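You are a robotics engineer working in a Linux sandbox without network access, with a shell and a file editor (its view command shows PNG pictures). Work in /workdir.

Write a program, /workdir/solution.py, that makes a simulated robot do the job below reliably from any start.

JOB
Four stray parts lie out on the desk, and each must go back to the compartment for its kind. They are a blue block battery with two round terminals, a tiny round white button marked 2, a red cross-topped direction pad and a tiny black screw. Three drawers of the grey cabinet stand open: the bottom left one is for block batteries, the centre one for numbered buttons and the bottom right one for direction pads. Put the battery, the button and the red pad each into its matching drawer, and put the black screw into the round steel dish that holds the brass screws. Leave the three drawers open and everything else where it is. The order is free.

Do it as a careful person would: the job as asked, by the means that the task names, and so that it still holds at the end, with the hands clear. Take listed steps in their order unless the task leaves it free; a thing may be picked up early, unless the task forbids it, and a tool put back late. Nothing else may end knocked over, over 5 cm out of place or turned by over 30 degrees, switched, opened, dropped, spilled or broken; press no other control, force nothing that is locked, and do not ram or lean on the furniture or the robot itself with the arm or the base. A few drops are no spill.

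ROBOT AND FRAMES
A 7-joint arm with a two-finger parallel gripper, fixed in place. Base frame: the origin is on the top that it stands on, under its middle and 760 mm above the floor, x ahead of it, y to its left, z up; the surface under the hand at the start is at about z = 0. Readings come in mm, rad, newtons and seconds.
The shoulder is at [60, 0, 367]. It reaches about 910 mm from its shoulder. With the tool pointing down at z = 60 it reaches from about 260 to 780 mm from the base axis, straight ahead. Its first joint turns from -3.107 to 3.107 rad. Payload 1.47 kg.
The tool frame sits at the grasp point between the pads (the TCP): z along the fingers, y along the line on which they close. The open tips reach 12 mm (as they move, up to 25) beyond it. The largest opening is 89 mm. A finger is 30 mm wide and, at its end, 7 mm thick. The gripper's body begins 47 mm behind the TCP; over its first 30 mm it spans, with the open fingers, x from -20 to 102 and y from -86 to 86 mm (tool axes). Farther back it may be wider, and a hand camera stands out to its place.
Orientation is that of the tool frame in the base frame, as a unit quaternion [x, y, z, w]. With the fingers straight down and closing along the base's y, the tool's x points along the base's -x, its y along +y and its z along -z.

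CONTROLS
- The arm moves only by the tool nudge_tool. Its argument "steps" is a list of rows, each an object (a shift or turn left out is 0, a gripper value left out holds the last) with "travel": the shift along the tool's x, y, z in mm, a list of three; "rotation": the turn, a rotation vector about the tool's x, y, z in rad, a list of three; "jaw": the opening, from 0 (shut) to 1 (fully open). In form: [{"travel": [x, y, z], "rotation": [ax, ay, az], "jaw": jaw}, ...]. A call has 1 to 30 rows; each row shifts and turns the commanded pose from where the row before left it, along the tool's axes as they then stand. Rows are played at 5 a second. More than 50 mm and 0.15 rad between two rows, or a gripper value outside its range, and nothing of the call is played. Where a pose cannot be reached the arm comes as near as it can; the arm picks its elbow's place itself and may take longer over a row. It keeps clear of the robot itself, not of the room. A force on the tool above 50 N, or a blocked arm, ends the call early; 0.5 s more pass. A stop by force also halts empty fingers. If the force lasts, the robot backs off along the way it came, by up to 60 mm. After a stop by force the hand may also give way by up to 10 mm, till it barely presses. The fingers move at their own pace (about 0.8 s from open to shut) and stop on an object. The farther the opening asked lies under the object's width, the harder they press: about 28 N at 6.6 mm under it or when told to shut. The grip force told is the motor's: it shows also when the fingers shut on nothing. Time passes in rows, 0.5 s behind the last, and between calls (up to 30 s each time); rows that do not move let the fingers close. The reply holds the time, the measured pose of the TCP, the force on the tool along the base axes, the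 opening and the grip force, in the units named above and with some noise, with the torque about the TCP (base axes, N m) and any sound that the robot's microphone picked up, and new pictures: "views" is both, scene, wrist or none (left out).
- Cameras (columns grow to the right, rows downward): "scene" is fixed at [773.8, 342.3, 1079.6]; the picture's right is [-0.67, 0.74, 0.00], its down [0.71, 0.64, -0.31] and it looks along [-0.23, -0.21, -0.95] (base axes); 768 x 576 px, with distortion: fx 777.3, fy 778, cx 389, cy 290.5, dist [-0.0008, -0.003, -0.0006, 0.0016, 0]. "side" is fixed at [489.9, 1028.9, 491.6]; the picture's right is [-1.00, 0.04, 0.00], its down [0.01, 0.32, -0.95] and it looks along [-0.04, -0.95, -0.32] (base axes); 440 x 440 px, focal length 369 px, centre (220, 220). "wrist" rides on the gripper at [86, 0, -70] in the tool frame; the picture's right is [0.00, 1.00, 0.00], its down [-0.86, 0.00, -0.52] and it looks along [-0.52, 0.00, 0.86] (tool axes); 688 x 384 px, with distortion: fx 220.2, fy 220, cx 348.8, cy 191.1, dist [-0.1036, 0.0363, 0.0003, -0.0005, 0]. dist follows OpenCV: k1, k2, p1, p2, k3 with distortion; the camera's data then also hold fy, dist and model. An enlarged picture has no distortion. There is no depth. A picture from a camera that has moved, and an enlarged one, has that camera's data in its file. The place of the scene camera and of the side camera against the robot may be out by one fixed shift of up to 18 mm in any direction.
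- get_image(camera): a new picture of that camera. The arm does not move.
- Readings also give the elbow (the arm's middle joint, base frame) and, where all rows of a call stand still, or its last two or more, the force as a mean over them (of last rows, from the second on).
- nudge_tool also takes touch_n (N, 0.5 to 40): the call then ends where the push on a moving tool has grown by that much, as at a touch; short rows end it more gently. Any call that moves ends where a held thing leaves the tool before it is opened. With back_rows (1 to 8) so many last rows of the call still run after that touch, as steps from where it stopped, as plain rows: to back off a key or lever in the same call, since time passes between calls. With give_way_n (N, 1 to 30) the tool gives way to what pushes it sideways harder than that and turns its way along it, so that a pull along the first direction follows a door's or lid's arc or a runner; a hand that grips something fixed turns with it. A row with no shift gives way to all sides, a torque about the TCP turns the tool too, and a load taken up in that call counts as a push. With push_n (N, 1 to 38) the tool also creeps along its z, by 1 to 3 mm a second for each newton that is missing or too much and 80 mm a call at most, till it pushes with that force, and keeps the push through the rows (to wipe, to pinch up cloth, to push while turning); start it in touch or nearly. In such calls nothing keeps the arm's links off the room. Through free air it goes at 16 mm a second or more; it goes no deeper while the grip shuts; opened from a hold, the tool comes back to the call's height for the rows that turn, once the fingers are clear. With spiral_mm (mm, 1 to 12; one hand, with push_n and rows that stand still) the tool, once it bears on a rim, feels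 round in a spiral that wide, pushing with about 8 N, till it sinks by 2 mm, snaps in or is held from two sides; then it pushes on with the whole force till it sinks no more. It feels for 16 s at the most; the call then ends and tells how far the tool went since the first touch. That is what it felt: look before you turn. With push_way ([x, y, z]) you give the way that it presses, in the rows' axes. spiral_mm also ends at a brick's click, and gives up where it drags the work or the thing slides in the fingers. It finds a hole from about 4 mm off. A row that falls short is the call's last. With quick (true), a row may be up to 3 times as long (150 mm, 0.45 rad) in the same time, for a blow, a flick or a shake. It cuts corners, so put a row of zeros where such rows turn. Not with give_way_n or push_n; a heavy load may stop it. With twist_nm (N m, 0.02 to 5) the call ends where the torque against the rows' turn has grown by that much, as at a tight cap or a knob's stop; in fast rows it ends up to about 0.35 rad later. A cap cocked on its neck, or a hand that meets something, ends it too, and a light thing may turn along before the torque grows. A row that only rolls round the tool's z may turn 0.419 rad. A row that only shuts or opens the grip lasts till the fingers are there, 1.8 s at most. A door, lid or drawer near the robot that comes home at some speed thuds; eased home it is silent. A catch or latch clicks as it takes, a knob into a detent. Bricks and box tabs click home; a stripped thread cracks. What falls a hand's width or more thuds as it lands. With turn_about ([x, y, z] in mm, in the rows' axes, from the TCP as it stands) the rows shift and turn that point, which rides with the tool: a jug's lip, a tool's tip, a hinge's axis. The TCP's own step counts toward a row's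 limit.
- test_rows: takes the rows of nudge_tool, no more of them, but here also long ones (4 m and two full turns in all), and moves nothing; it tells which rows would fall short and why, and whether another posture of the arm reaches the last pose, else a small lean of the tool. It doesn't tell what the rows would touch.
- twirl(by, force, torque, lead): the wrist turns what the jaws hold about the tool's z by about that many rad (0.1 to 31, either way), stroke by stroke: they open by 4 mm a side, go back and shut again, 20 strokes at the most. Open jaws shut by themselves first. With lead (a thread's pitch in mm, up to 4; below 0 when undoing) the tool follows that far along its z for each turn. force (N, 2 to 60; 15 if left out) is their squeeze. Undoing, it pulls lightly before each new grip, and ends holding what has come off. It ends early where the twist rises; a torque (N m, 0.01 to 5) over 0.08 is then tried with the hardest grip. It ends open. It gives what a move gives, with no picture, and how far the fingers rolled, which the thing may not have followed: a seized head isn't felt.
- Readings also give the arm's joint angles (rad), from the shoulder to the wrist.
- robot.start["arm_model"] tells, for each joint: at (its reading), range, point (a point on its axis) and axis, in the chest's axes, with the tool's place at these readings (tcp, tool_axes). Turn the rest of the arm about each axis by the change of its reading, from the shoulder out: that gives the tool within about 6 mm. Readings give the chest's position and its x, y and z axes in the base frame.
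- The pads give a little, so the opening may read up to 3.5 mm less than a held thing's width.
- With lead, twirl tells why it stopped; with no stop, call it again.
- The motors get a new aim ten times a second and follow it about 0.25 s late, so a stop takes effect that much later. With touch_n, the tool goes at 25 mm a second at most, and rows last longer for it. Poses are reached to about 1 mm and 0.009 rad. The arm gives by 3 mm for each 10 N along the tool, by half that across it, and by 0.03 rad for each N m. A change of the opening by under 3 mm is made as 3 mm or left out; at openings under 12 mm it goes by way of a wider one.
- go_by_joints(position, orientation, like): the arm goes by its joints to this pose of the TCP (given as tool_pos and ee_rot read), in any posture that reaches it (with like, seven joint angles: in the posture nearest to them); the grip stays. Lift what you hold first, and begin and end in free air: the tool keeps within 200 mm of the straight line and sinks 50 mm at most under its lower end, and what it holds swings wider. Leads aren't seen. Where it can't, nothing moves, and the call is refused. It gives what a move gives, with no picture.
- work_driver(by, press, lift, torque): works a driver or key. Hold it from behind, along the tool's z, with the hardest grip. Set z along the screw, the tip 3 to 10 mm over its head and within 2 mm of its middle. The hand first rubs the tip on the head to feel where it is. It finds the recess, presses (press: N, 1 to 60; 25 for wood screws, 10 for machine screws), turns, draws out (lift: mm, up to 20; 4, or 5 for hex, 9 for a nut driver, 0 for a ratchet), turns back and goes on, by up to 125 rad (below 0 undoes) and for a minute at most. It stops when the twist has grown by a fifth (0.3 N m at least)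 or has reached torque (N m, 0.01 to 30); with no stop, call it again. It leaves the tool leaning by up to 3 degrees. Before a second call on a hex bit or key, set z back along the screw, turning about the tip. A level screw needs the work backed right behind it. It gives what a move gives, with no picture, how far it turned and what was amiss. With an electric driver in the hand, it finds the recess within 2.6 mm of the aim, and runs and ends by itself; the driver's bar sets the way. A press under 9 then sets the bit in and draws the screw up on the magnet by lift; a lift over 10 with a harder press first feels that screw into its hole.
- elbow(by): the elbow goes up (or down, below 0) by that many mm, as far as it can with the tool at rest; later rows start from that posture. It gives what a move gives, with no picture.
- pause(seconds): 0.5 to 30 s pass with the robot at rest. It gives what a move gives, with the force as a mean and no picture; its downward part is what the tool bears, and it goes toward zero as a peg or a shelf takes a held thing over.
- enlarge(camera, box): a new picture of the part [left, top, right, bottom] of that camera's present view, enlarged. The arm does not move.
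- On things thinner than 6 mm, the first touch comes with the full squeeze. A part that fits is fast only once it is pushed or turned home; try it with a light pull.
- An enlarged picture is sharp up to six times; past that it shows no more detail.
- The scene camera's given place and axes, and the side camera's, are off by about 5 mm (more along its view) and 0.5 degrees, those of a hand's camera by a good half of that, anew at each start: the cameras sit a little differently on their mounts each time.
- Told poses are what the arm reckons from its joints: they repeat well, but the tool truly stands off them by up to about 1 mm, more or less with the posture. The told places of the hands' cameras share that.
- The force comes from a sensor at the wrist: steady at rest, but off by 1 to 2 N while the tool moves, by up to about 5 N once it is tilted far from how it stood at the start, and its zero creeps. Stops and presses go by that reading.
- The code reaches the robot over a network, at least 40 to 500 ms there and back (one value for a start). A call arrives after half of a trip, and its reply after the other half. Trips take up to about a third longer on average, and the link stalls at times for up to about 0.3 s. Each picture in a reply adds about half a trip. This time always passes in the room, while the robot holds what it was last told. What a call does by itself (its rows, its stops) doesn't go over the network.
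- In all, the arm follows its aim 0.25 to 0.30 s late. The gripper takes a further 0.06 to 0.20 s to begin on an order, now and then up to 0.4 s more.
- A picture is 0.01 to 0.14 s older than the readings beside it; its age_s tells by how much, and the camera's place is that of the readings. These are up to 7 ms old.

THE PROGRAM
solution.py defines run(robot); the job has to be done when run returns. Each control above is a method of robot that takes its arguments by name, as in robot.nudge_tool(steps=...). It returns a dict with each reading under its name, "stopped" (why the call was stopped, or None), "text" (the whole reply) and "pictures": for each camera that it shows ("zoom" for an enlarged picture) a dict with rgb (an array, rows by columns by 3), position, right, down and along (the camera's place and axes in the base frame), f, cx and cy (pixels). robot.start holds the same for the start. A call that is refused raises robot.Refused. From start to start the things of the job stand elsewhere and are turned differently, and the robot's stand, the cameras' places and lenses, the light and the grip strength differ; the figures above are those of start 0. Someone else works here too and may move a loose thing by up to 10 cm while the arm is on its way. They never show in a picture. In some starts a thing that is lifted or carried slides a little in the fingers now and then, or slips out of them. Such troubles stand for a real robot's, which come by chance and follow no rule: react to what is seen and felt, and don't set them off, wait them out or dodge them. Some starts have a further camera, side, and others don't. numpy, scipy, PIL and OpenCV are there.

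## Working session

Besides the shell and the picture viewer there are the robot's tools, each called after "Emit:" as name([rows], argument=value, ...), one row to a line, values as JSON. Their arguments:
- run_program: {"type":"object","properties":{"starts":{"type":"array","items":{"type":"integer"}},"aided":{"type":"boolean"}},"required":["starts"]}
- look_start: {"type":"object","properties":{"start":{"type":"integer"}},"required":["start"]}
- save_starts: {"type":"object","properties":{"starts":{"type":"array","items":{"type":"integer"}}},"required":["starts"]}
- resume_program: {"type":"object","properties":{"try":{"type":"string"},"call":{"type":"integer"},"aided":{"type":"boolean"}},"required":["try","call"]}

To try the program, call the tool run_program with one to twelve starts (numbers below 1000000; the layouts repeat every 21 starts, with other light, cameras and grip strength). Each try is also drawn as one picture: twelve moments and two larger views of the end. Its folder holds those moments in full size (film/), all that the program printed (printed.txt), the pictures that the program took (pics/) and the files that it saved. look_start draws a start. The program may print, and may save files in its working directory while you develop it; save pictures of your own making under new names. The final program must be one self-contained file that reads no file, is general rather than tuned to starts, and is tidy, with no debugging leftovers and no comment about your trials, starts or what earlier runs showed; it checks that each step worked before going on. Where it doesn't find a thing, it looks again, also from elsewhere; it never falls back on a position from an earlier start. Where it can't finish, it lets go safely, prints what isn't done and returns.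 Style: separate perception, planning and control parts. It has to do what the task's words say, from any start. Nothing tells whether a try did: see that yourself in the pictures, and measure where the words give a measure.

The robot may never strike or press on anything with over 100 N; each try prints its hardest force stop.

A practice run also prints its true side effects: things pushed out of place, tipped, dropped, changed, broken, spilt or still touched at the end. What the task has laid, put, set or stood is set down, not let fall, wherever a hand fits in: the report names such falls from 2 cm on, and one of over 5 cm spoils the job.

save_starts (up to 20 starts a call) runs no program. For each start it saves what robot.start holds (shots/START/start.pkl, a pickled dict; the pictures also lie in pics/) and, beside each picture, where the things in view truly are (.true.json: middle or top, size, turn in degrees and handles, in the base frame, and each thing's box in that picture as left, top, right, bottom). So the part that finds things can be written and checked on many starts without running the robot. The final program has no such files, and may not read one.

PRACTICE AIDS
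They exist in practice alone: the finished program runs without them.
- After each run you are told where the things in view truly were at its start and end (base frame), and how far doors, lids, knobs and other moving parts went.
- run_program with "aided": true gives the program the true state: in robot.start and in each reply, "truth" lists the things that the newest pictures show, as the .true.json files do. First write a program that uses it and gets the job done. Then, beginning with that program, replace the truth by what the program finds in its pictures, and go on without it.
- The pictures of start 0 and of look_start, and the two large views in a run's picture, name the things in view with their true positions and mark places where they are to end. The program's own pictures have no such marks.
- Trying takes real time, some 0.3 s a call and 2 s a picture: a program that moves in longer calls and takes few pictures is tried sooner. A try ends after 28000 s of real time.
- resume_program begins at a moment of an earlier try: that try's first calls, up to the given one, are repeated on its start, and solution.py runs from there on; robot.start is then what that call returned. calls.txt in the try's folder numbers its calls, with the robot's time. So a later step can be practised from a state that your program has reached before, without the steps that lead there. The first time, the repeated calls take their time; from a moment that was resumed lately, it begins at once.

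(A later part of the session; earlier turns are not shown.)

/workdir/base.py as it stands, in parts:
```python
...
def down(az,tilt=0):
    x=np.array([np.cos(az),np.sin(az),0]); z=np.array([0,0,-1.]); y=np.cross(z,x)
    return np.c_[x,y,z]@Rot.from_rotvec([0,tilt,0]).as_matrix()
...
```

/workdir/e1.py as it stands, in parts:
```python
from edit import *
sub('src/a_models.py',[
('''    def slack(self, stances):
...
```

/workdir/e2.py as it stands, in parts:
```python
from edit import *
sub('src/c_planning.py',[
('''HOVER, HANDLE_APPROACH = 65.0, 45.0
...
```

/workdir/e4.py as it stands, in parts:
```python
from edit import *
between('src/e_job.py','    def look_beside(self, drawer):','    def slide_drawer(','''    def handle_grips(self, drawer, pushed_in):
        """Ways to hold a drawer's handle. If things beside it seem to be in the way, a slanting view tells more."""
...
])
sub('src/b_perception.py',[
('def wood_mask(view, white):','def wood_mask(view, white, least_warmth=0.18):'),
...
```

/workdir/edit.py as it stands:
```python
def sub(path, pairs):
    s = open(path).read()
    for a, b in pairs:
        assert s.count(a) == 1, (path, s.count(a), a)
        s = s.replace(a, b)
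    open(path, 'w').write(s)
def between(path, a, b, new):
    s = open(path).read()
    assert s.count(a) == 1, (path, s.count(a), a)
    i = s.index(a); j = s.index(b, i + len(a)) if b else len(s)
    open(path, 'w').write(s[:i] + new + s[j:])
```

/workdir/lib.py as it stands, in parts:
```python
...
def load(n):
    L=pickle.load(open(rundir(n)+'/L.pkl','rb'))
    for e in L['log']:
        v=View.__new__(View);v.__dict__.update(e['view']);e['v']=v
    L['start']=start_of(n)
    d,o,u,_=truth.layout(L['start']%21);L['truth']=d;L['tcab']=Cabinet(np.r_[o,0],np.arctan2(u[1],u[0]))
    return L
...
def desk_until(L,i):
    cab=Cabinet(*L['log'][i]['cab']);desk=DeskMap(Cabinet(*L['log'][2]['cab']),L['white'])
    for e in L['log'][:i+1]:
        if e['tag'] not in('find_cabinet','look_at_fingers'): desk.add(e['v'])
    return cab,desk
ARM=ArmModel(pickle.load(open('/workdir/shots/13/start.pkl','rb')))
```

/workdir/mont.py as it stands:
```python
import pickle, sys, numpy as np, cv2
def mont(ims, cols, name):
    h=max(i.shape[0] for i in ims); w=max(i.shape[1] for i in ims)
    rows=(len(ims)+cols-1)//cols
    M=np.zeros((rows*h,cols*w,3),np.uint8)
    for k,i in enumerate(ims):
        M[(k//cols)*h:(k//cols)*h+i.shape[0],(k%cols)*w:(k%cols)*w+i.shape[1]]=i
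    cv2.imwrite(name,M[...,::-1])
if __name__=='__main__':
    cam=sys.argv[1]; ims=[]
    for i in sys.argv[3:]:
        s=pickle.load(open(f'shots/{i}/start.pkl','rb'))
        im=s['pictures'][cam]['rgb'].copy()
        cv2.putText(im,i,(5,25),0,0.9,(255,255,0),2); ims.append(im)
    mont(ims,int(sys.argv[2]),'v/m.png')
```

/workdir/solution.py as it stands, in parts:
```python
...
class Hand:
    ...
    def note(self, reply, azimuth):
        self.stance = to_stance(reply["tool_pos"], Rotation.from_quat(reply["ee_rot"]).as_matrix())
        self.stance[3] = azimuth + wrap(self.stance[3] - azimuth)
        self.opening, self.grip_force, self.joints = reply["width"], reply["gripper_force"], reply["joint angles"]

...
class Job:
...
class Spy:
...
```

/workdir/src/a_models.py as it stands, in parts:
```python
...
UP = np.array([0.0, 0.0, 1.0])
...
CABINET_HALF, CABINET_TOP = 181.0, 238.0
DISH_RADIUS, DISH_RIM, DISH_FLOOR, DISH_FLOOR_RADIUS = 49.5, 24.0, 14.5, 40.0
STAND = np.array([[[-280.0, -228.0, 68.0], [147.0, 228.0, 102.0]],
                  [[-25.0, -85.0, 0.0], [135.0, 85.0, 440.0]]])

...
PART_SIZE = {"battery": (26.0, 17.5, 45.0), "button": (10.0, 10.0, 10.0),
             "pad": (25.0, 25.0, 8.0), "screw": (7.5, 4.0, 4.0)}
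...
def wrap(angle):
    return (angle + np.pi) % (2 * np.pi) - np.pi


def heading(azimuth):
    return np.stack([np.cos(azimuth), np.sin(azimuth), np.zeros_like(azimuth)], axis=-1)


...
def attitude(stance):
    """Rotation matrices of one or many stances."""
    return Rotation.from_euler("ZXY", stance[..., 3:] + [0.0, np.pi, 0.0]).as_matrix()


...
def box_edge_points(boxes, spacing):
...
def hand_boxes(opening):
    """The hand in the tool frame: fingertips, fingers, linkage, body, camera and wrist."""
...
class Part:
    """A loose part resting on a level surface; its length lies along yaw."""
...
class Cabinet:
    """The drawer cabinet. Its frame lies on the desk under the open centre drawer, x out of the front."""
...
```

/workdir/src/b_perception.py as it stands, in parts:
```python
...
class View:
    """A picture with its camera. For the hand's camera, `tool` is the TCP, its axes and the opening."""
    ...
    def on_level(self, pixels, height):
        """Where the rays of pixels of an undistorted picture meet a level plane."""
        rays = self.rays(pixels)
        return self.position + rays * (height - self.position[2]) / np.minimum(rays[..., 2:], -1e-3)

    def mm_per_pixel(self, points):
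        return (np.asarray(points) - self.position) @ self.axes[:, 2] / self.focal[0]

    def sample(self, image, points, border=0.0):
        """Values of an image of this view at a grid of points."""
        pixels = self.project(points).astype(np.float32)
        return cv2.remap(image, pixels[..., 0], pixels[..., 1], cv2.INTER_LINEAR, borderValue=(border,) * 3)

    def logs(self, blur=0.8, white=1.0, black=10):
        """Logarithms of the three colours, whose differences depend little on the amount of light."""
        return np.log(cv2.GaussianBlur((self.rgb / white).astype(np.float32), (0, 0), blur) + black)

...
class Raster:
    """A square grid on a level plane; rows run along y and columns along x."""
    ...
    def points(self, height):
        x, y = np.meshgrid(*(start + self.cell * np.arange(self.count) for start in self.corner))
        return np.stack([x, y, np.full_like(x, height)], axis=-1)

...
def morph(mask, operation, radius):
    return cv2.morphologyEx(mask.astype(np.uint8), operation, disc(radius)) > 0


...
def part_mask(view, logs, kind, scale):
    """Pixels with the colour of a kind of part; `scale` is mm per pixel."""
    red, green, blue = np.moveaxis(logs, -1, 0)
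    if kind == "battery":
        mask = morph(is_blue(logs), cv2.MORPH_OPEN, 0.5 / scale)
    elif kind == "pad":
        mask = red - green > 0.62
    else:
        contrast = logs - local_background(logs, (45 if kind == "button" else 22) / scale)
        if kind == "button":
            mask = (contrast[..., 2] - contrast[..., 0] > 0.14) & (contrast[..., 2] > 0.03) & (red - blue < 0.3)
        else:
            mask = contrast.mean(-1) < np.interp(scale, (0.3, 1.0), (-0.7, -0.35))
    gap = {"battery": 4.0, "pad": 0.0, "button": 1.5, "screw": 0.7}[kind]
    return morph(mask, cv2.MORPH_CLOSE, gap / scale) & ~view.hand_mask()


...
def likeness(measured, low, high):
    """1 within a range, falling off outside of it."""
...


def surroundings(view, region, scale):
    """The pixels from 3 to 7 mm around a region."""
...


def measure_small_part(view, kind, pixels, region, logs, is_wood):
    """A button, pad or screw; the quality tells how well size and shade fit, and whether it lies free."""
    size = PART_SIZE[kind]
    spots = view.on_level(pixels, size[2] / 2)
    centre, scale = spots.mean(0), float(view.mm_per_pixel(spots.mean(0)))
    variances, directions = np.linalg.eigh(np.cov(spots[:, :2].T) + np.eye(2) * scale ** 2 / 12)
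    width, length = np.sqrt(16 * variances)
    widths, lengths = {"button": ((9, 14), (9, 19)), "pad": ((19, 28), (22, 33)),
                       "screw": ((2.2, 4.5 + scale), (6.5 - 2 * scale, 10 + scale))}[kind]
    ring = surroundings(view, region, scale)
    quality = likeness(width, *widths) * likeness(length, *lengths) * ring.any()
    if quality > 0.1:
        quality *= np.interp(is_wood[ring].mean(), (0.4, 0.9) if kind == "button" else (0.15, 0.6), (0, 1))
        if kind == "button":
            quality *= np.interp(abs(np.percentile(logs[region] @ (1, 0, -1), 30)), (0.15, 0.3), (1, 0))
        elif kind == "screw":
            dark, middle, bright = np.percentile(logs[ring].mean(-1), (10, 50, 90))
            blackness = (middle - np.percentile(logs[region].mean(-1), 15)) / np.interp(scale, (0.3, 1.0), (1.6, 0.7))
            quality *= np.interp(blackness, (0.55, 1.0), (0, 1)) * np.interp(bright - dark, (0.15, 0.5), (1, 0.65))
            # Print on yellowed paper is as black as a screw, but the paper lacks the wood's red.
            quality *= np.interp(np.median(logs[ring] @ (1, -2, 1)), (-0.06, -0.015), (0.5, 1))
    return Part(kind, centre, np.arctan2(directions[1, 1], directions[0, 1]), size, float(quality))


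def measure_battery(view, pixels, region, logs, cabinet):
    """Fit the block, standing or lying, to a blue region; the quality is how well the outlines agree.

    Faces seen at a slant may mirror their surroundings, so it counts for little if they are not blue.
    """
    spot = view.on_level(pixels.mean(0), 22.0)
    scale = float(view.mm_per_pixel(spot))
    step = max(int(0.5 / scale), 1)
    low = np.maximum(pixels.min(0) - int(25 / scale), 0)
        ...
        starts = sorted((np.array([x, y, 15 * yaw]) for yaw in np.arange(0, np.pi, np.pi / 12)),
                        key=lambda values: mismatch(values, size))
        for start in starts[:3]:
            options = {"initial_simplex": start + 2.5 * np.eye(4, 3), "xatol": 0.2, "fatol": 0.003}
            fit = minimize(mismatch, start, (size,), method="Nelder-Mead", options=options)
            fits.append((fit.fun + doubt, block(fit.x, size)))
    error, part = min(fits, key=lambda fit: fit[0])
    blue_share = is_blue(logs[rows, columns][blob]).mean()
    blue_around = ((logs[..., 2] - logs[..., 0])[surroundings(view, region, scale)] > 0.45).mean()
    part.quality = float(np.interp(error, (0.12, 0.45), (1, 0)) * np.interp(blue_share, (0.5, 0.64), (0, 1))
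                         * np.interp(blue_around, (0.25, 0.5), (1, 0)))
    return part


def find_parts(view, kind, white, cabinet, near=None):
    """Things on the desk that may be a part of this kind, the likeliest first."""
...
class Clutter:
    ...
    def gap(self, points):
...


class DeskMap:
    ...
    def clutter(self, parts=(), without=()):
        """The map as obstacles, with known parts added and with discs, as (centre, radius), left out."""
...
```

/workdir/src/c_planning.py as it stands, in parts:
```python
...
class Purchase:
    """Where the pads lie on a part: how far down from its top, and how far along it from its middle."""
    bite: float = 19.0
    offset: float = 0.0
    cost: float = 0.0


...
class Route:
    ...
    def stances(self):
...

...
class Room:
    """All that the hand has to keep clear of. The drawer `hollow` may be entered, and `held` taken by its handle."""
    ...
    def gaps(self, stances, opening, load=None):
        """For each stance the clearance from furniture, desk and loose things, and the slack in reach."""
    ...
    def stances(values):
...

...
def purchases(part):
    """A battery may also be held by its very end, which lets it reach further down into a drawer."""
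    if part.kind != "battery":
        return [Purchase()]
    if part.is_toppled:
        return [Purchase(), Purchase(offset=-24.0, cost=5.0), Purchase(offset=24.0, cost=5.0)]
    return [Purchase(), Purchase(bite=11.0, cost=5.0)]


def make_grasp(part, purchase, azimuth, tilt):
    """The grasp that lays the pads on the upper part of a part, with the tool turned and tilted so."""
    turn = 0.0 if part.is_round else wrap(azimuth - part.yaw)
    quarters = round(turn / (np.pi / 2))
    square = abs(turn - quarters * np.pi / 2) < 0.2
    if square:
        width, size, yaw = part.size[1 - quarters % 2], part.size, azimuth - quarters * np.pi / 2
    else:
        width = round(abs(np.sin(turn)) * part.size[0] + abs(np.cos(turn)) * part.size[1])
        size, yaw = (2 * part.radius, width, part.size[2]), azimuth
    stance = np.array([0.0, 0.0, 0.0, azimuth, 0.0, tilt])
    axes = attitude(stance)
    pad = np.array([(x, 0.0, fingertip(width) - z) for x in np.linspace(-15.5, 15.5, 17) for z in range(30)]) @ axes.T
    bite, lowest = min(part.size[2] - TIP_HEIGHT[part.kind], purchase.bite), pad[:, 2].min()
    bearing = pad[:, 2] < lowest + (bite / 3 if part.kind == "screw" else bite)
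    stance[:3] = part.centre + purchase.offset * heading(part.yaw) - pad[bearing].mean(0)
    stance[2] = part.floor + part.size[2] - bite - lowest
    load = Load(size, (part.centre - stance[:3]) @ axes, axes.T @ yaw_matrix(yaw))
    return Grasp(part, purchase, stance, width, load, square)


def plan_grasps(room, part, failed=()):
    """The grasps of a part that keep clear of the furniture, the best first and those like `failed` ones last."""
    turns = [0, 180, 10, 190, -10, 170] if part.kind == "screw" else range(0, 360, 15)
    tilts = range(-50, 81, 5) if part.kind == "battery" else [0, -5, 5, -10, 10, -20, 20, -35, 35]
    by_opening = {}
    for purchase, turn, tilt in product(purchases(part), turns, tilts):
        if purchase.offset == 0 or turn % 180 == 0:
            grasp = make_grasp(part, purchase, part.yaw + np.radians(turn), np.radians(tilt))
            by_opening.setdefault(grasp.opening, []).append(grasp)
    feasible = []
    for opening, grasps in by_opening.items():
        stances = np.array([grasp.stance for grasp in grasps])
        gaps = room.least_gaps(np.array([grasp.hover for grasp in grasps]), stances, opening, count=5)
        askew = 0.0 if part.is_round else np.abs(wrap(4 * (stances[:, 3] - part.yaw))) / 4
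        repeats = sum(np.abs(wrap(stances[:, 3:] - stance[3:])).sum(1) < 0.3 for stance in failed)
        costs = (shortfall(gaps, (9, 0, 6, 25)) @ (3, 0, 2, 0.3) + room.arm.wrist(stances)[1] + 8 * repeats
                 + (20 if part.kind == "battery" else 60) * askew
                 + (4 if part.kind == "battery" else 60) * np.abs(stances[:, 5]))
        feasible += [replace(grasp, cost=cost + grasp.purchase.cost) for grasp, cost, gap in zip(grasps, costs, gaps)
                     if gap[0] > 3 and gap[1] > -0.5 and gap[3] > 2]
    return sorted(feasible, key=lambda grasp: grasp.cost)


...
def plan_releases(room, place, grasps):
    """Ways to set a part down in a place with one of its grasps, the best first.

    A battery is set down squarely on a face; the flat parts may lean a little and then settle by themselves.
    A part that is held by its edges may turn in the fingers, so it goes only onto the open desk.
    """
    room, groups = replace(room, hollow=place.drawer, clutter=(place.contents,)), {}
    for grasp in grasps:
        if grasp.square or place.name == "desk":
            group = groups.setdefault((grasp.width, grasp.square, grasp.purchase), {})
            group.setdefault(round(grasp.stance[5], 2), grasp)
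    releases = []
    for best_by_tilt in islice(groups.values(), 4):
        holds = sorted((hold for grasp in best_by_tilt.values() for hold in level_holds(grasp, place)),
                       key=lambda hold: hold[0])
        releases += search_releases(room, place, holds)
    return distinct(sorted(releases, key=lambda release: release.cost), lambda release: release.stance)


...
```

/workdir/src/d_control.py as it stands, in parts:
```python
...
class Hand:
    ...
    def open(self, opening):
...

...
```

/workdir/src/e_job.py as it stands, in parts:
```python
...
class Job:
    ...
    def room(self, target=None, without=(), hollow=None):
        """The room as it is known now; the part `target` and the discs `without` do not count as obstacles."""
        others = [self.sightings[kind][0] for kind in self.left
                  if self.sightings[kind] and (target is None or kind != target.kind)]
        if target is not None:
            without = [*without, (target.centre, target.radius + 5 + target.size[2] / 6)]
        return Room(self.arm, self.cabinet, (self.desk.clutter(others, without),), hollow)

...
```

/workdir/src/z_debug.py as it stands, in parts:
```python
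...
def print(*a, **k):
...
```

View /workdir/v/m.png

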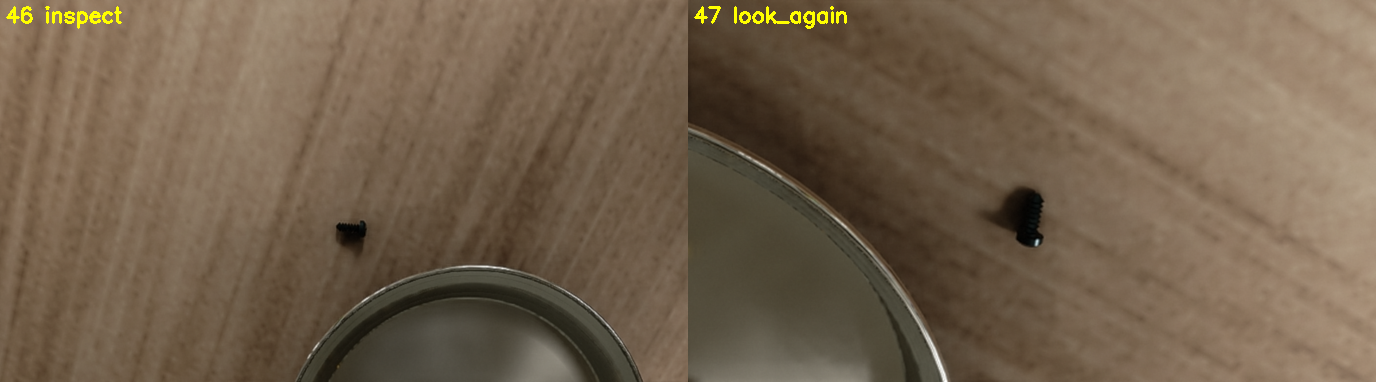

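```bash
cd /workdir && cat > t41.py <<'E'
# collect close views that hold screw candidates
from lib import *
import os
out=[]
for d in sorted(glob.glob('runs/0*')):
    n=os.path.basename(d)
    if not os.path.exists(d+'/L.pkl') or int(n[:3])<18: continue
    key='%d.%s'%(int(n[:3]),n.split('start')[1])
    L=load(key); seen=[]
    for i,e in enumerate(L['log']):
        if e['tag'] not in('inspect','look_again') or not e['cab']: continue
        v=e['v'];cab=Cabinet(*e['cab'])
        if v.focal[0]<520: continue
        ps=find_parts(v,'screw',L['white'],cab)
        ps=[p for p in ps if v.mm_per_pixel(p.centre)<0.4]
        new=[p for p in ps if not any(t==e['tag'] and np.linalg.norm(p.centre-c)<6 for t,c in seen)]
        seen+=[(e['tag'],p.centre) for p in new]
        if new: out.append((key,i,e['view'],e['cab'],L['white'],[(p.centre,p.quality) for p in new[:3]]))
pickle.dump(out,open('v/screws.pkl','wb'))
print(len(out),sum(len(o[-1]) for o in out))
E
python3 t41.py; cat > t42.py <<'E'
from lib import *
out=pickle.load(open('v/screws.pkl','rb'));tiles=[]
for key,i,vd,cab,white,ps in out:
    v=View.__new__(View);v.__dict__.update(vd);cab=Cabinet(*cab)
    now=find_parts(v,'screw',white,cab,ps[0][0])
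    for c,q in ps:
        m=[p for p in now if np.linalg.norm(p.centre-c)<5]
        g=Raster(c,12,0.24).points(2.0); t=np.ascontiguousarray(v.sample(v.rgb,g)); t=(255*(t/255.)**0.7).astype(np.uint8)
        t=cv2.copyMakeBorder(t,12,12,0,1,0)
        cv2.putText(t,f'{key} {i}',(0,10),0,0.38,(255,255,0),1);cv2.putText(t,'%.2f>%.2f'%(q,m[0].quality if m else 0),(0,122),0,0.38,(0,255,255),1)
        if m:
            a=(m[0].centre[:2]-c[:2])/0.24+[50,62];d=heading(m[0].yaw)[:2]*28
            for s in(-1,1): cv2.line(t,tuple((a+s*d).astype(int)),tuple((a+s*d*1.6).astype(int)),(255,0,0),1)
        tiles.append((q,t))
tiles=[t for q,t in sorted(tiles,key=lambda x:x[0])]
while len(tiles)%13: tiles.append(np.zeros_like(tiles[0]))
cv2.imwrite('v/m.png',np.vstack([np.hstack(tiles[k:k+13]) for k in range(0,len(tiles),13)])[...,::-1])
E
python3 t42.py
```

```text
123 139
```

View /workdir/v/m.png

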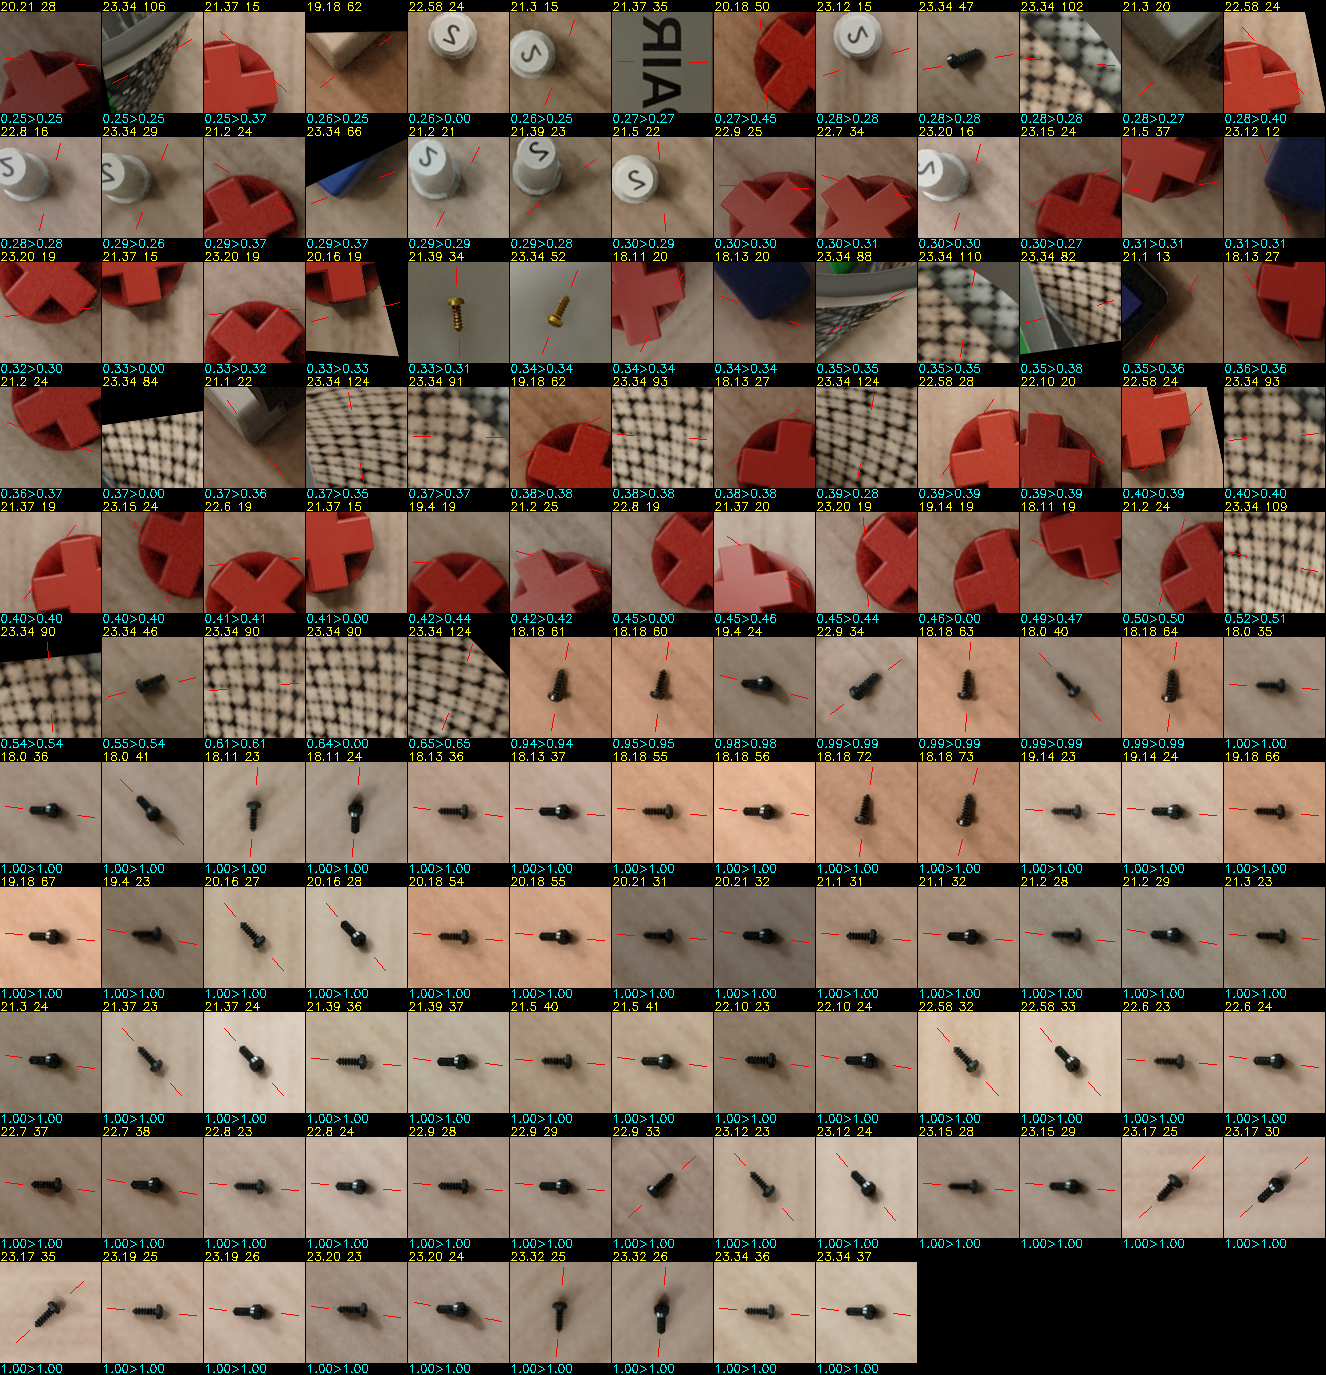

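```bash
cd /workdir && python3 - <<'E'
from edit import *
between('src/b_perception.py','def measure_small_part(','def measure_battery(','''def measure_patch(view, kind, region, widths, lengths):
    """A part that covers a region of a picture; the quality tells how well its size lies within these ranges."""
    size = PART_SIZE[kind]
    spots = view.on_level(np.argwhere(region)[:, ::-1], size[2] / 2)
    blur = np.eye(2) * view.mm_per_pixel(spots.mean(0)) ** 2 / 12
    variances, directions = np.linalg.eigh(np.cov(spots[:, :2].T, bias=True) + blur)
    width, length = np.sqrt(16 * variances)
    quality = likeness(width, *widths) * likeness(length, *lengths)
    return Part(kind, spots.mean(0), np.arctan2(directions[1, 1], directions[0, 1]), size, quality)


def measure_round_part(view, kind, region, ring, logs, is_wood):
    """A button or pad; the quality tells how well size and shade fit, and whether it lies free on the desk."""
    if kind == "pad":
        part = measure_patch(view, kind, region, (19, 28), (22, 33))
        part.quality *= np.interp(is_wood[ring].mean(), (0.15, 0.6), (0, 1))
    else:
        part = measure_patch(view, kind, region, (9, 14), (9, 19))
        part.quality *= (np.interp(is_wood[ring].mean(), (0.4, 0.9), (0, 1))
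                         * np.interp(abs(np.percentile(logs[region] @ (1, 0, -1), 30)), (0.15, 0.3), (1, 0)))
    return part


def measure_screw(view, region, ring, logs, is_wood, scale):
    """The black core of a dark region, without its shadow, as a screw.

    It has to lie by itself on the wood: print and wire mesh have like marks around them, and paper is less red.
    """
    light = logs.mean(-1)
    black, (dark, ground, bright) = np.percentile(light[region], 15), np.percentile(light[ring], (10, 50, 90))
    is_black = light <= black + 0.4 * abs(ground - black)
    core = morph(is_black & region, cv2.MORPH_CLOSE, 0.7 / scale)
    marks = cv2.connectedComponents((is_black & ring).astype(np.uint8))[0] - 1
    part = measure_patch(view, "screw", core, (2.0, 4.5 + scale), (6.5 - 2 * scale, 10 + scale))
    part.quality *= (np.interp((ground - black) / np.interp(scale, (0.3, 1.0), (1.6, 0.7)), (0.55, 1.0), (0, 1))
                     * np.interp(np.median(logs[core] @ (1, 0, -1)), (0.3, 0.6), (1, 0.3))
                     * np.interp(is_wood[ring].mean(), (0.15, 0.6), (0, 1))
                     * np.interp(np.median(logs[ring] @ (1, -2, 1)), (-0.06, -0.015), (0.5, 1))
                     * np.interp(bright - dark, (0.15, 0.5), (1, 0.7)) * np.interp(marks, (1, 4), (1, 0.4)))
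    return part


''')
sub('src/b_perception.py',[
("""        if kind == "battery":
            parts.append(measure_battery(view, pixels, region, logs, cabinet))
        else:
            parts.append(measure_small_part(view, kind, pixels, region, logs, is_wood))
""","""        spot_scale = float(view.mm_per_pixel(spot))
        ring = surroundings(view, region, spot_scale)
        if not ring.any():
            continue
        if kind == "battery":
            parts.append(measure_battery(view, pixels, region, ring, logs, cabinet))
        elif kind == "screw":
            parts.append(measure_screw(view, region, ring, logs, is_wood, spot_scale))
        else:
            parts.append(measure_round_part(view, kind, region, ring, logs, is_wood))
"""),
("def measure_battery(view, pixels, region, logs, cabinet):","def measure_battery(view, pixels, region, ring, logs, cabinet):"),
("[surroundings(view, region, scale)] > 0.45)","[ring] > 0.45)"),
])
E
python3 t42.py
```

```text
(no output)
```

View /workdir/v/m.png

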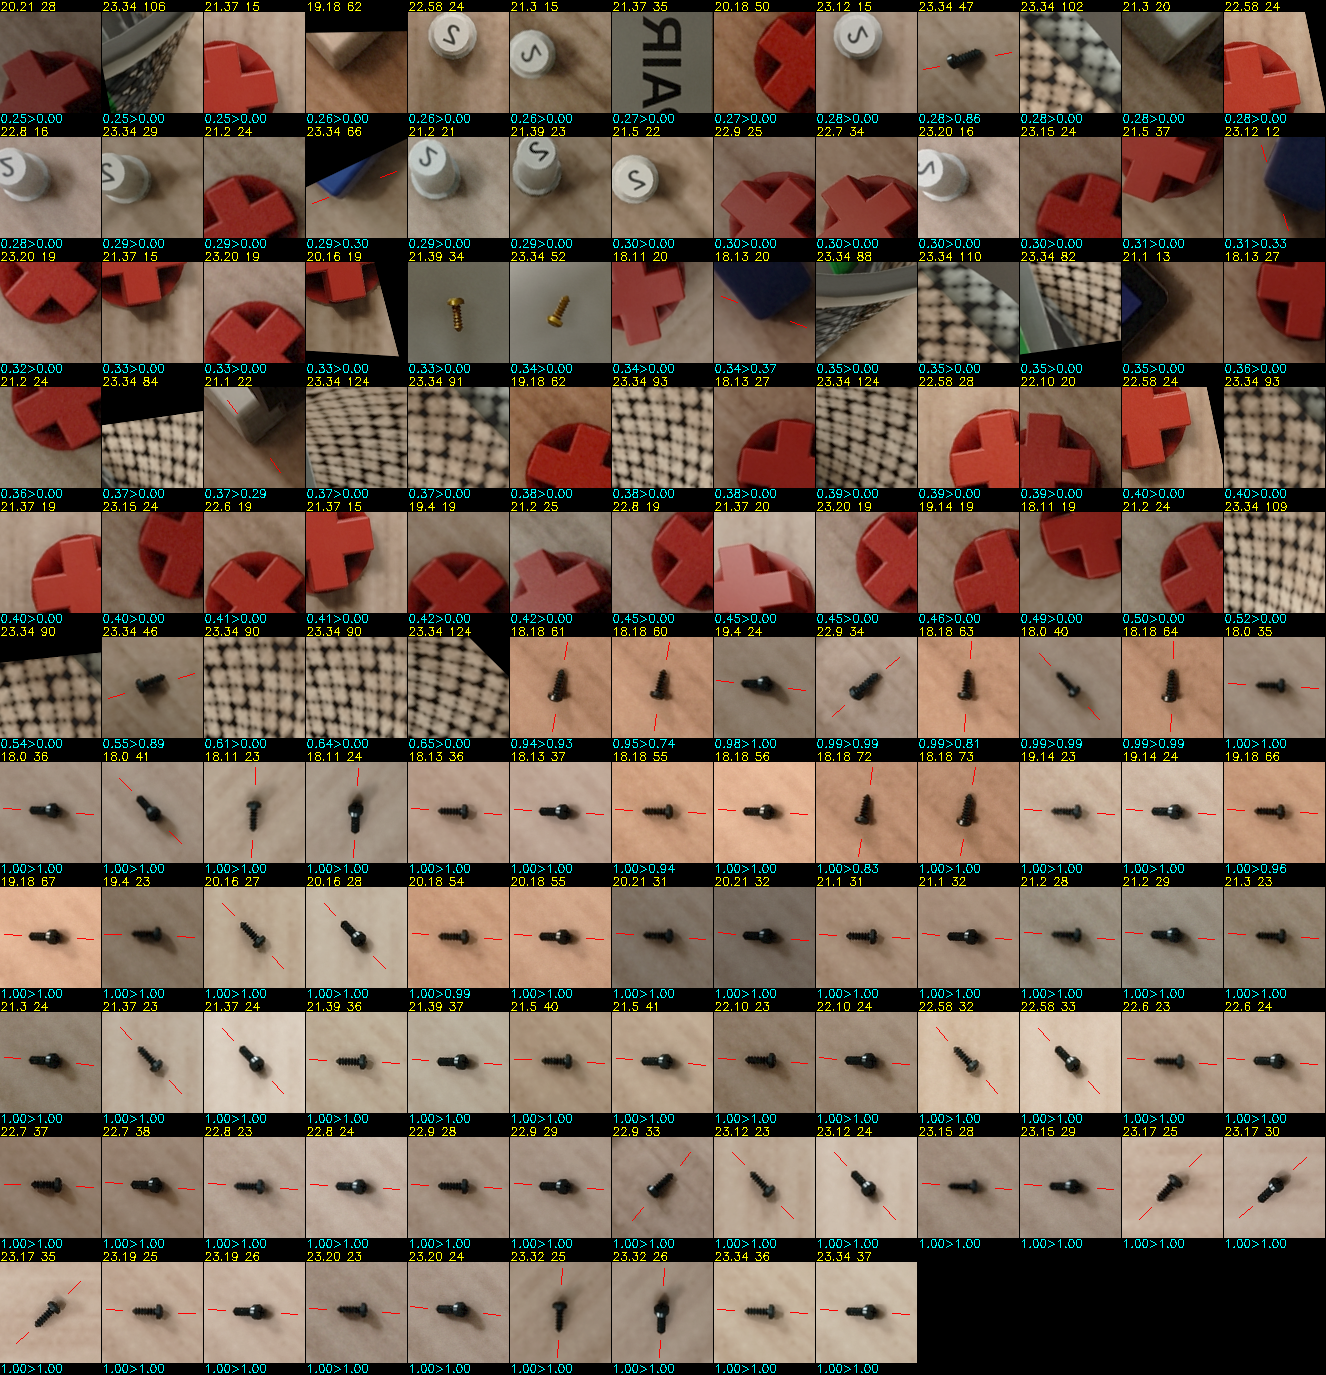

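```bash
cd /workdir && sed -i 's/(1, 0, -1)), (0.3, 0.6), (1, 0.3))/(1, 0, -1)), (0.4, 0.7), (1, 0.3))/' src/b_perception.py && cat > t43.py <<'E'
from lib import *
import os,re
for d in sorted(glob.glob('runs/0*')):
    n=os.path.basename(d)
    if not os.path.exists(d+'/L.pkl') or int(n[:3])<18: continue
    key='%d.%s'%(int(n[:3]),n.split('start')[1])
    m=re.search(r'look_again Part\(screw \[ *(\S+) +(\S+) *\]',open(d+'/log.txt').read())
    if not m: continue
    c=np.array([float(m[1]),float(m[2])]);L=load(key);real=[];false=[]
    for i,e in enumerate(L['log'][:12]):
        if e['tag'] not in('look_over','survey'): continue
        v=e['v'];cab=Cabinet(*e['cab'])
        for p in find_parts(v,'screw',L['white'],cab):
            (real if np.linalg.norm(p.centre[:2]-c)<12 else false).append(round(p.quality,2))
    print(key,'real',real,'false',sorted(false)[::-1][:5])
E
python3 t43.py | sed 's/np.float64//g; s/[()]//g'; python3 - <<'E'
import sys; sys.path.insert(0,'/workdir')
from lib import *
out=pickle.load(open('/workdir/v/screws.pkl','rb'));r=[];f=[]
for key,i,vd,cab,white,ps in out:
    v=View.__new__(View);v.__dict__.update(vd);cab=Cabinet(*cab)
    for p in find_parts(v,'screw',white,cab,ps[0][0]):
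        real=any(np.linalg.norm(p.centre-c)<5 and (q>0.9 or (key,i) in(('23.34',46),('23.34',47))) for c,q in ps)
        (r if real else f).append(round(float(p.quality),2))
print(sorted(r)[:10],len(r),sorted(f)[::-1][:12])
E
```

```text
18.0 real [0.96, 0.98] false [0.66, 0.6, 0.36, 0.33]
18.11 real [1.0, 0.87] false [0.7, 0.52, 0.34, 0.32]
18.13 real [1.0, 0.85] false [0.63, 0.55, 0.48, 0.48, 0.47]
18.18 real [0.49, 0.34] false [0.56, 0.46, 0.28, 0.26]
19.14 real [1.0, 1.0] false [0.49, 0.41, 0.4, 0.4, 0.39]
19.18 real [0.6, 0.72] false [0.4]
19.4 real [0.8, 0.64] false [0.45, 0.36, 0.33, 0.33, 0.29]
20.18 real [0.67, 0.58] false [0.46, 0.28, 0.26]
20.21 real [1.0, 0.89] false [0.67, 0.6, 0.59, 0.58, 0.57]
21.1 real [1.0, 0.9] false [0.47, 0.45, 0.43, 0.31, 0.31]
21.2 real [1.0, 0.85] false [0.38, 0.38, 0.37, 0.35, 0.29]
21.3 real [0.92, 1.0] false [0.42, 0.4, 0.34, 0.25]
21.37 real [1.0, 1.0] false [0.59, 0.5, 0.48, 0.33, 0.33]
21.39 real [1.0, 1.0] false [0.52, 0.44, 0.28]
21.5 real [0.81, 0.78] false [0.37, 0.36, 0.36, 0.29, 0.26]
22.10 real [0.97, 0.55] false [0.66, 0.48, 0.33, 0.27, 0.27]
22.58 real [1.0, 0.75] false [0.55, 0.52, 0.49, 0.33, 0.26]
22.6 real [0.85, 0.95] false [0.7, 0.55, 0.42, 0.4, 0.35]
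22.7 real [1.0, 0.87] false [0.48, 0.46, 0.44, 0.41, 0.32]
22.8 real [1.0, 1.0] false [0.52, 0.44, 0.42, 0.41, 0.38]
22.9 real [1.0, 0.79] false [0.55, 0.55, 0.4, 0.4, 0.38]
23.12 real [1.0, 1.0] false [0.59, 0.57, 0.52, 0.39, 0.38]
23.15 real [0.99, 0.48] false [0.66, 0.6, 0.59, 0.53, 0.47]
23.17 real [1.0, 1.0] false [0.44, 0.43, 0.37, 0.36, 0.33]
23.19 real [1.0, 0.77] false [0.54, 0.49, 0.42, 0.4, 0.38]
23.20 real [1.0, 0.97] false [0.62, 0.46, 0.35, 0.33, 0.28]
23.32 real [0.78, 0.77] false [0.31, 0.25]
23.34 real [1.0, 1.0] false [1.0, 0.59, 0.48, 0.29, 0.26]
[0.86, 0.89, 0.95, 0.96, 0.99, 0.99, 0.99, 0.99, 1.0, 1.0] 71 [0.38, 0.37, 0.33, 0.32, 0.28, 0.27, 0.26, 0.26, 0.25, 0.25, 0.25]
```

```bash
cd /workdir && python3 - <<'E'
from edit import *
sub('src/c_planning.py',[
('''    """Where the pads lie on a part: how far down from its top, and how far along it from its middle."""''',
 '''    """Where the pads lie on a part: how far down from its top, and how far to one side of its middle."""'''),
('''    """A battery may also be held by its very end, which lets it reach further down into a drawer."""
    if part.kind != "battery":
        return [Purchase()]
''','''    """A part may also be held off its middle: a small one to keep clear of things, a battery to reach further down."""
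    if part.kind != "battery":
        return [Purchase(), Purchase(offset=-8.0, cost=15.0), Purchase(offset=8.0, cost=15.0)]
'''),
("part.centre + purchase.offset * heading(part.yaw) - pad[bearing].mean(0)","part.centre + purchase.offset * heading(azimuth) - pad[bearing].mean(0)"),
('''    turns = [0, 180, 10, 190, -10, 170] if part.kind == "screw" else range(0, 360, 15)
    tilts = range(-50, 81, 5) if part.kind == "battery" else [0, -5, 5, -10, 10, -20, 20, -35, 35]
    by_opening = {}
    for purchase, turn, tilt in product(purchases(part), turns, tilts):
        if purchase.offset == 0 or turn % 180 == 0:
''','''    is_battery, by_opening = part.kind == "battery", {}
    tilts = range(-50, 81, 5) if is_battery else [0, -5, 5, -10, 10, -20, 20, -35, 35]
    for purchase, turn, tilt in product(purchases(part), range(0, 360, 15), tilts):
        if purchase.offset == 0 or (turn % 180 if is_battery else tilt) == 0:
'''),
('''        askew = 0.0 if part.is_round else np.abs(wrap(4 * (stances[:, 3] - part.yaw))) / 4
''','''        turns = (stances[:, 3] - part.yaw) * (not part.is_round)
        askew = np.abs(wrap(4 * turns)) / 4 + np.abs(np.sin(turns)) * (part.kind == "screw")
'''),
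('''                 + (20 if part.kind == "battery" else 60) * askew
                 + (4 if part.kind == "battery" else 60) * np.abs(stances[:, 5]))
''','''                 + 20 * askew + (4 if is_battery else 60) * np.abs(stances[:, 5]))
'''),
("so it goes only onto the open desk.","so it does not go into a drawer."),
('''        if grasp.square or place.name == "desk":''','''        if grasp.square or place.drawer is None:'''),
])
E
cat > t44.py <<'E'
from lib import *
L=load('23.34');cab,desk=desk_until(L,46);v=L['log'][46]['v']
part=find_parts(v,'screw',L['white'],cab)[0];print(part)
room=Room(ARM,cab,(desk.clutter([],[(part.centre,part.radius+5.6)]),))
dish=np.array([301.,60,24]);print('dish at bearing',np.degrees(np.arctan2(*(dish-part.centre)[1::-1])-part.yaw)%360,np.linalg.norm((dish-part.centre)[:2]))
t=time.time();gs=plan_grasps(room,part);print(time.time()-t)
for g in gs[:8]:
    pts=g.stance[:3]+box_edge_points(hand_boxes(g.opening)[:4],2.0)@attitude(g.stance).T
    true=(np.linalg.norm((pts-dish)[:,:2],axis=1)-50)[pts[:,2]<25].min()
    print(round(np.degrees(g.stance[3]-part.yaw)),round(np.degrees(g.stance[5])),g.purchase.offset,g.width,g.square,round(g.cost),room.gaps(g.stance[None],g.opening)[0],'true gap %.1f'%true)
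g=Raster(part.centre,40,4).points(5.0);print(room.clutter[0].gap(g).round().astype(int)[::-2,::1])
E
python3 t44.py
```

```text
Part(kind='screw', centre=array([309.11,  -1.62,   2.  ]), yaw=np.float64(2.863426469141927), size=(7.5, 4.0, 4.0), quality=np.float64(0.8923260552542553))
dish at bearing 293.4386939586617 62.154581181122055
0.2371382713317871
180 0 0.0 4.0 True 6 [100.3   -0.45  14.93   7.04] true gap -16.8
180 -5 0.0 4.0 True 10 [99.97 -0.45  9.58 10.52] true gap -18.0
180 5 0.0 4.0 True 13 [100.75  -0.45  17.8    6.77] true gap -14.0
180 -10 0.0 4.0 True 13 [106.36  -0.44   9.58  15.67] true gap -18.0
195 0 0.0 6 False 16 [103.76  -0.33   6.72   7.04] true gap -14.5
165 0 0.0 6 False 16 [101.06  -0.33  19.77   7.04] true gap -18.0
345 0 0.0 6 False 19 [58.68 -0.33 19.77  5.75] true gap -18.0
195 -5 0.0 6 False 20 [103.43  -0.33   8.46  10.57] true gap -14.5
[[ 3  5  7  5  4  4  7 10 11 17 19 21 23 26 27 33 36 39 42 44 45]
 [11 12 14 14 13 13 15 17 18 22 23 26 31 33 34 38 40 42 48 51 53]
 [17 18 19 20 19 19 21 22 24 26 27 30 34 37 40 42 44 47 51 54 56]
 [26 27 28 28 27 27 30 31 32 35 36 37 40 42 44 49 52 54 56 59 60]
 [34 35 37 37 36 36 38 39 41 43 44 46 48 49 51 55 56 59 64 66 67]
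 [40 41 42 43 41 41 44 45 46 49 50 51 54 55 56 59 60 63 67 70 72]
 [48 50 51 51 50 50 53 54 55 58 59 60 62 64 65 67 69 70 72 73 70]
 [56 55 54 51 50 51 54 55 56 59 60 61 64 65 66 69 70 71 72 69 67]
 [51 49 48 46 44 46 48 49 51 53 54 56 58 59 60 63 64 67 70 67 64]
 [42 41 39 37 36 37 39 41 42 44 46 47 49 51 52 56 59 62 67 66 63]
 [33 32 31 28 27 28 31 32 33 36 37 38 42 44 47 52 55 58 64 67 67]]
```

```bash
cd /workdir && python3 - <<'E'
from edit import *
sub('src/e_job.py',[
('''        others = [self.sightings[kind][0] for kind in self.left
                  if self.sightings[kind] and (target is None or kind != target.kind)]
''','''        others = [self.sightings[kind][0] for kind in self.left
                  if self.sightings[kind] and (target is None or kind != target.kind)]
        others += [Part("dish", rim - DISH_RIM / 2 * UP, 0.0, DISH_SIZE) for _, rim in self.dish_sightings[:1]]
'''),
])
sub('src/a_models.py',[
('''DISH_RADIUS, DISH_RIM, DISH_FLOOR, DISH_FLOOR_RADIUS = 49.5, 24.0, 14.5, 40.0
''','''DISH_RADIUS, DISH_RIM, DISH_FLOOR, DISH_FLOOR_RADIUS = 49.5, 24.0, 14.5, 40.0
DISH_SIZE = (2 * DISH_RADIUS, 2 * DISH_RADIUS, DISH_RIM)
''')])
E
sed -i 's/desk.clutter(\[\],/desk.clutter([Part("dish",np.array([301.,60,12]),0,DISH_SIZE)],/; $d' t44.py; python3 t44.py
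```

```text
Part(kind='screw', centre=array([309.11,  -1.62,   2.  ]), yaw=np.float64(2.863426469141927), size=(7.5, 4.0, 4.0), quality=np.float64(0.8923260552542553))
dish at bearing 293.4386939586617 62.154581181122055
0.26081323623657227
285 -5 0.0 8 False 40 [97.93 -0.13  4.23  9.93] true gap 3.4
105 5 0.0 8 False 41 [97.93 -0.13  4.23  9.93] true gap 3.4
285 -10 0.0 8 False 44 [97.97 -0.13  7.1  13.  ] true gap 4.5
270 -10 0.0 7.5 True 44 [97.95 -0.15  1.37 13.24] true gap 0.0
105 10 0.0 8 False 46 [97.97 -0.13  7.1  12.84] true gap 4.5
300 -5 0.0 8 False 47 [98.6  -0.13  2.61  9.97] true gap 3.9
90 10 0.0 7.5 True 47 [97.95 -0.15  1.37  9.5 ] true gap 0.0
120 5 0.0 8 False 47 [98.6  -0.13  2.61  9.97] true gap 3.9
```

```bash
cd /workdir && cat build.sh; sed -n '252,263p' runs/023_start34/calls.txt | cut -c1-150; cat > resume.sh <<'E'
#!/bin/bash
# usage: resume.sh START "['screw']"
./build.sh
cat >> solution.py <<P
_spy_init = Spy.__init__
def spy_init(s, r):
    _spy_init(s, r); s.start = pickle.load(open('/workdir/shots/$1/start.pkl', 'rb'))
Spy.__init__ = spy_init
_init2 = Job.__init__
def init2(self, robot):
    _init2(self, robot); self.hand.note(robot.r.start, 0.0); self.left = $2
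Job.__init__ = init2
P
E
chmod +x resume.sh; ./resume.sh 34 "['screw']"; ls shots/34
```

```text
#!/bin/bash
cd /workdir
if [ "$1" = final ]; then python3 -c "
print('\n\n\n'.join(open('src/'+f).read().strip('\n') for f in ('a_models.py','b_perception.py','c_planning.py','d_control.py','e_job.py')))" > solution.py
else cat src/[a-e]_*.py src/z_debug.py > solution.py; fi
python3 -c "import ast;ast.parse(open('solution.py').read())"; wc -l solution.py
252 627.7 s nudge_tool
253 630.3 s nudge_tool
254 634.7 s nudge_tool
255 636.6 s nudge_tool
256 638.5 s nudge_tool
257 639.7 s test_rows
258 641.5 s nudge_tool
259 645.6 s nudge_tool
260 649.5 s go_by_joints
261 650.5 s test_rows
262 656.9 s nudge_tool
263 657.2 s enlarge
2142 solution.py
pics
start.pkl
```

Emit:
resume_program(try="023_start34", call=260)

```text
start 34: the program ran to its end; ended at 797 s after 62 calls; force stops 0; side effects: none; picture: runs/024_start34/film.png
truly, at the start (base frame, mm): block battery middle [665.0, 72.0, 24.0], turned 1.0 degrees; face button middle [501.0, 163.0, 5.0], turned 170.0 degrees; red direction pad middle [430.0, 44.0, 4.0], turned -172.0 degrees; bottom right spares cabinet drawer inside top [630.0, -37.0, 12.0], turned -135.0 degrees; screw dish middle [301.0, 62.0, 12.0], turned -3.0 degrees; soda crystals tub middle [465.0, -352.0, 664.0], turned -135.0 degrees; isopropyl alcohol spray trigger middle [482.0, -330.0, 180.0], turned to -0.0 degrees (shut 0.0, open 20.0); lid middle [465.0, -352.0, 716.0], turned -135.0 degrees; wireless mouse box middle [317.0, -501.0, 705.0], turned -135.0 degrees; left trigger middle [251.0, -301.0, 40.0], turned to -0.0 degrees (shut 0.0, open 18.0); isopropyl alcohol spray middle [504.0, -352.0, 112.0], turned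 -45.0 degrees; pad tester plug middle [508.0, -465.0, 140.0], turned -135.0 degrees; controller rear shell middle [334.0, -279.0, 12.0], turned -93.0 degrees; blue pry tool middle [291.0, -191.0, 4.0], turned -128.0 degrees; charge key middle [481.0, -221.0, 27.0], slid to -0.0 (shut 0.0, open 2.0); opened game controller middle [191.0, -292.0, 32.0], turned -152.0 degrees
truly, at the end (base frame, mm): block battery middle [793.0, 129.0, 25.0], turned -68.0 degrees; bottom left spares cabinet drawer inside top [794.0, 127.0, 12.0], turned -135.0 degrees; face button middle [689.0, 64.0, 94.0], turned -98.0 degrees; middle middle spares cabinet drawer inside top [712.0, 45.0, 89.0], turned -135.0 degrees; red direction pad middle [619.0, -28.0, 16.0], turned -35.0 degrees; small screw middle [310.0, 48.0, 16.0], turned -18.0 degrees; screw dish middle [301.0, 62.0, 12.0], turned -3.0 degrees; brass screw middle [296.0, 52.0, 16.0], turned 176.0 degrees; brass screw middle [315.0, 49.0, 16.0], turned -180.0 degrees; brass screw middle [304.0, 75.0, 16.0], turned 51.0 degrees; brass screw middle [288.0, 74.0, 16.0], turned -19.0 degrees; white cell pack middle [441.0, -13.0, 5.0], turned -132.0 degrees; blue cell pack middle [473.0, -40.0, 5.0], turned -140.0 degrees; blue pry tool middle [291.0, -191.0, 4.0], turned -128.0 degrees; black cell pack middle [506.0, -67.0, 5.0], turned -129.0 degrees; silver-faced rumble motor middle [198.0, -242.0, 12.0], turned -139.0 degrees
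truly, parts that move: isopropyl alcohol spray trigger turns from 0 (shut) to 20 (open) degrees: -0 at the start, -0 to -0 on the way, -0 at the end; left trigger turns from 0 (shut) to 18 (open) degrees: -0 at the start, -0 to -0 on the way, -0 at the end; charge key slides from 0 (shut) to 2 (open) mm: -0 at the start, -0 to -0 on the way, -0 at the end; top right spares cabinet drawer slides from 0 (shut) to 125 (open) mm: 0 at the start, 0 to 0 on the way, 0 at the end; middle middle spares cabinet drawer slides from 0 (shut) to 125 (open) mm: 120 at the start, 120 to 120 on the way, 120 at the end; bottom right spares cabinet drawer slides from 0 (shut) to 125 (open) mm: 120 at the start, 120 to 120 on the way, 120 at the end; middle right spares cabinet drawer slides from 0 (shut) to 125 (open) mm: 0 at the start, 0 to 0 on the way, 0 at the end; top middle spares cabinet drawer slides from 0 (shut) to 125 (open) mm: 0 at the start, 0 to 0 on the way, 0 at the end
screw: put away
all four parts are put away
cpu 32
```

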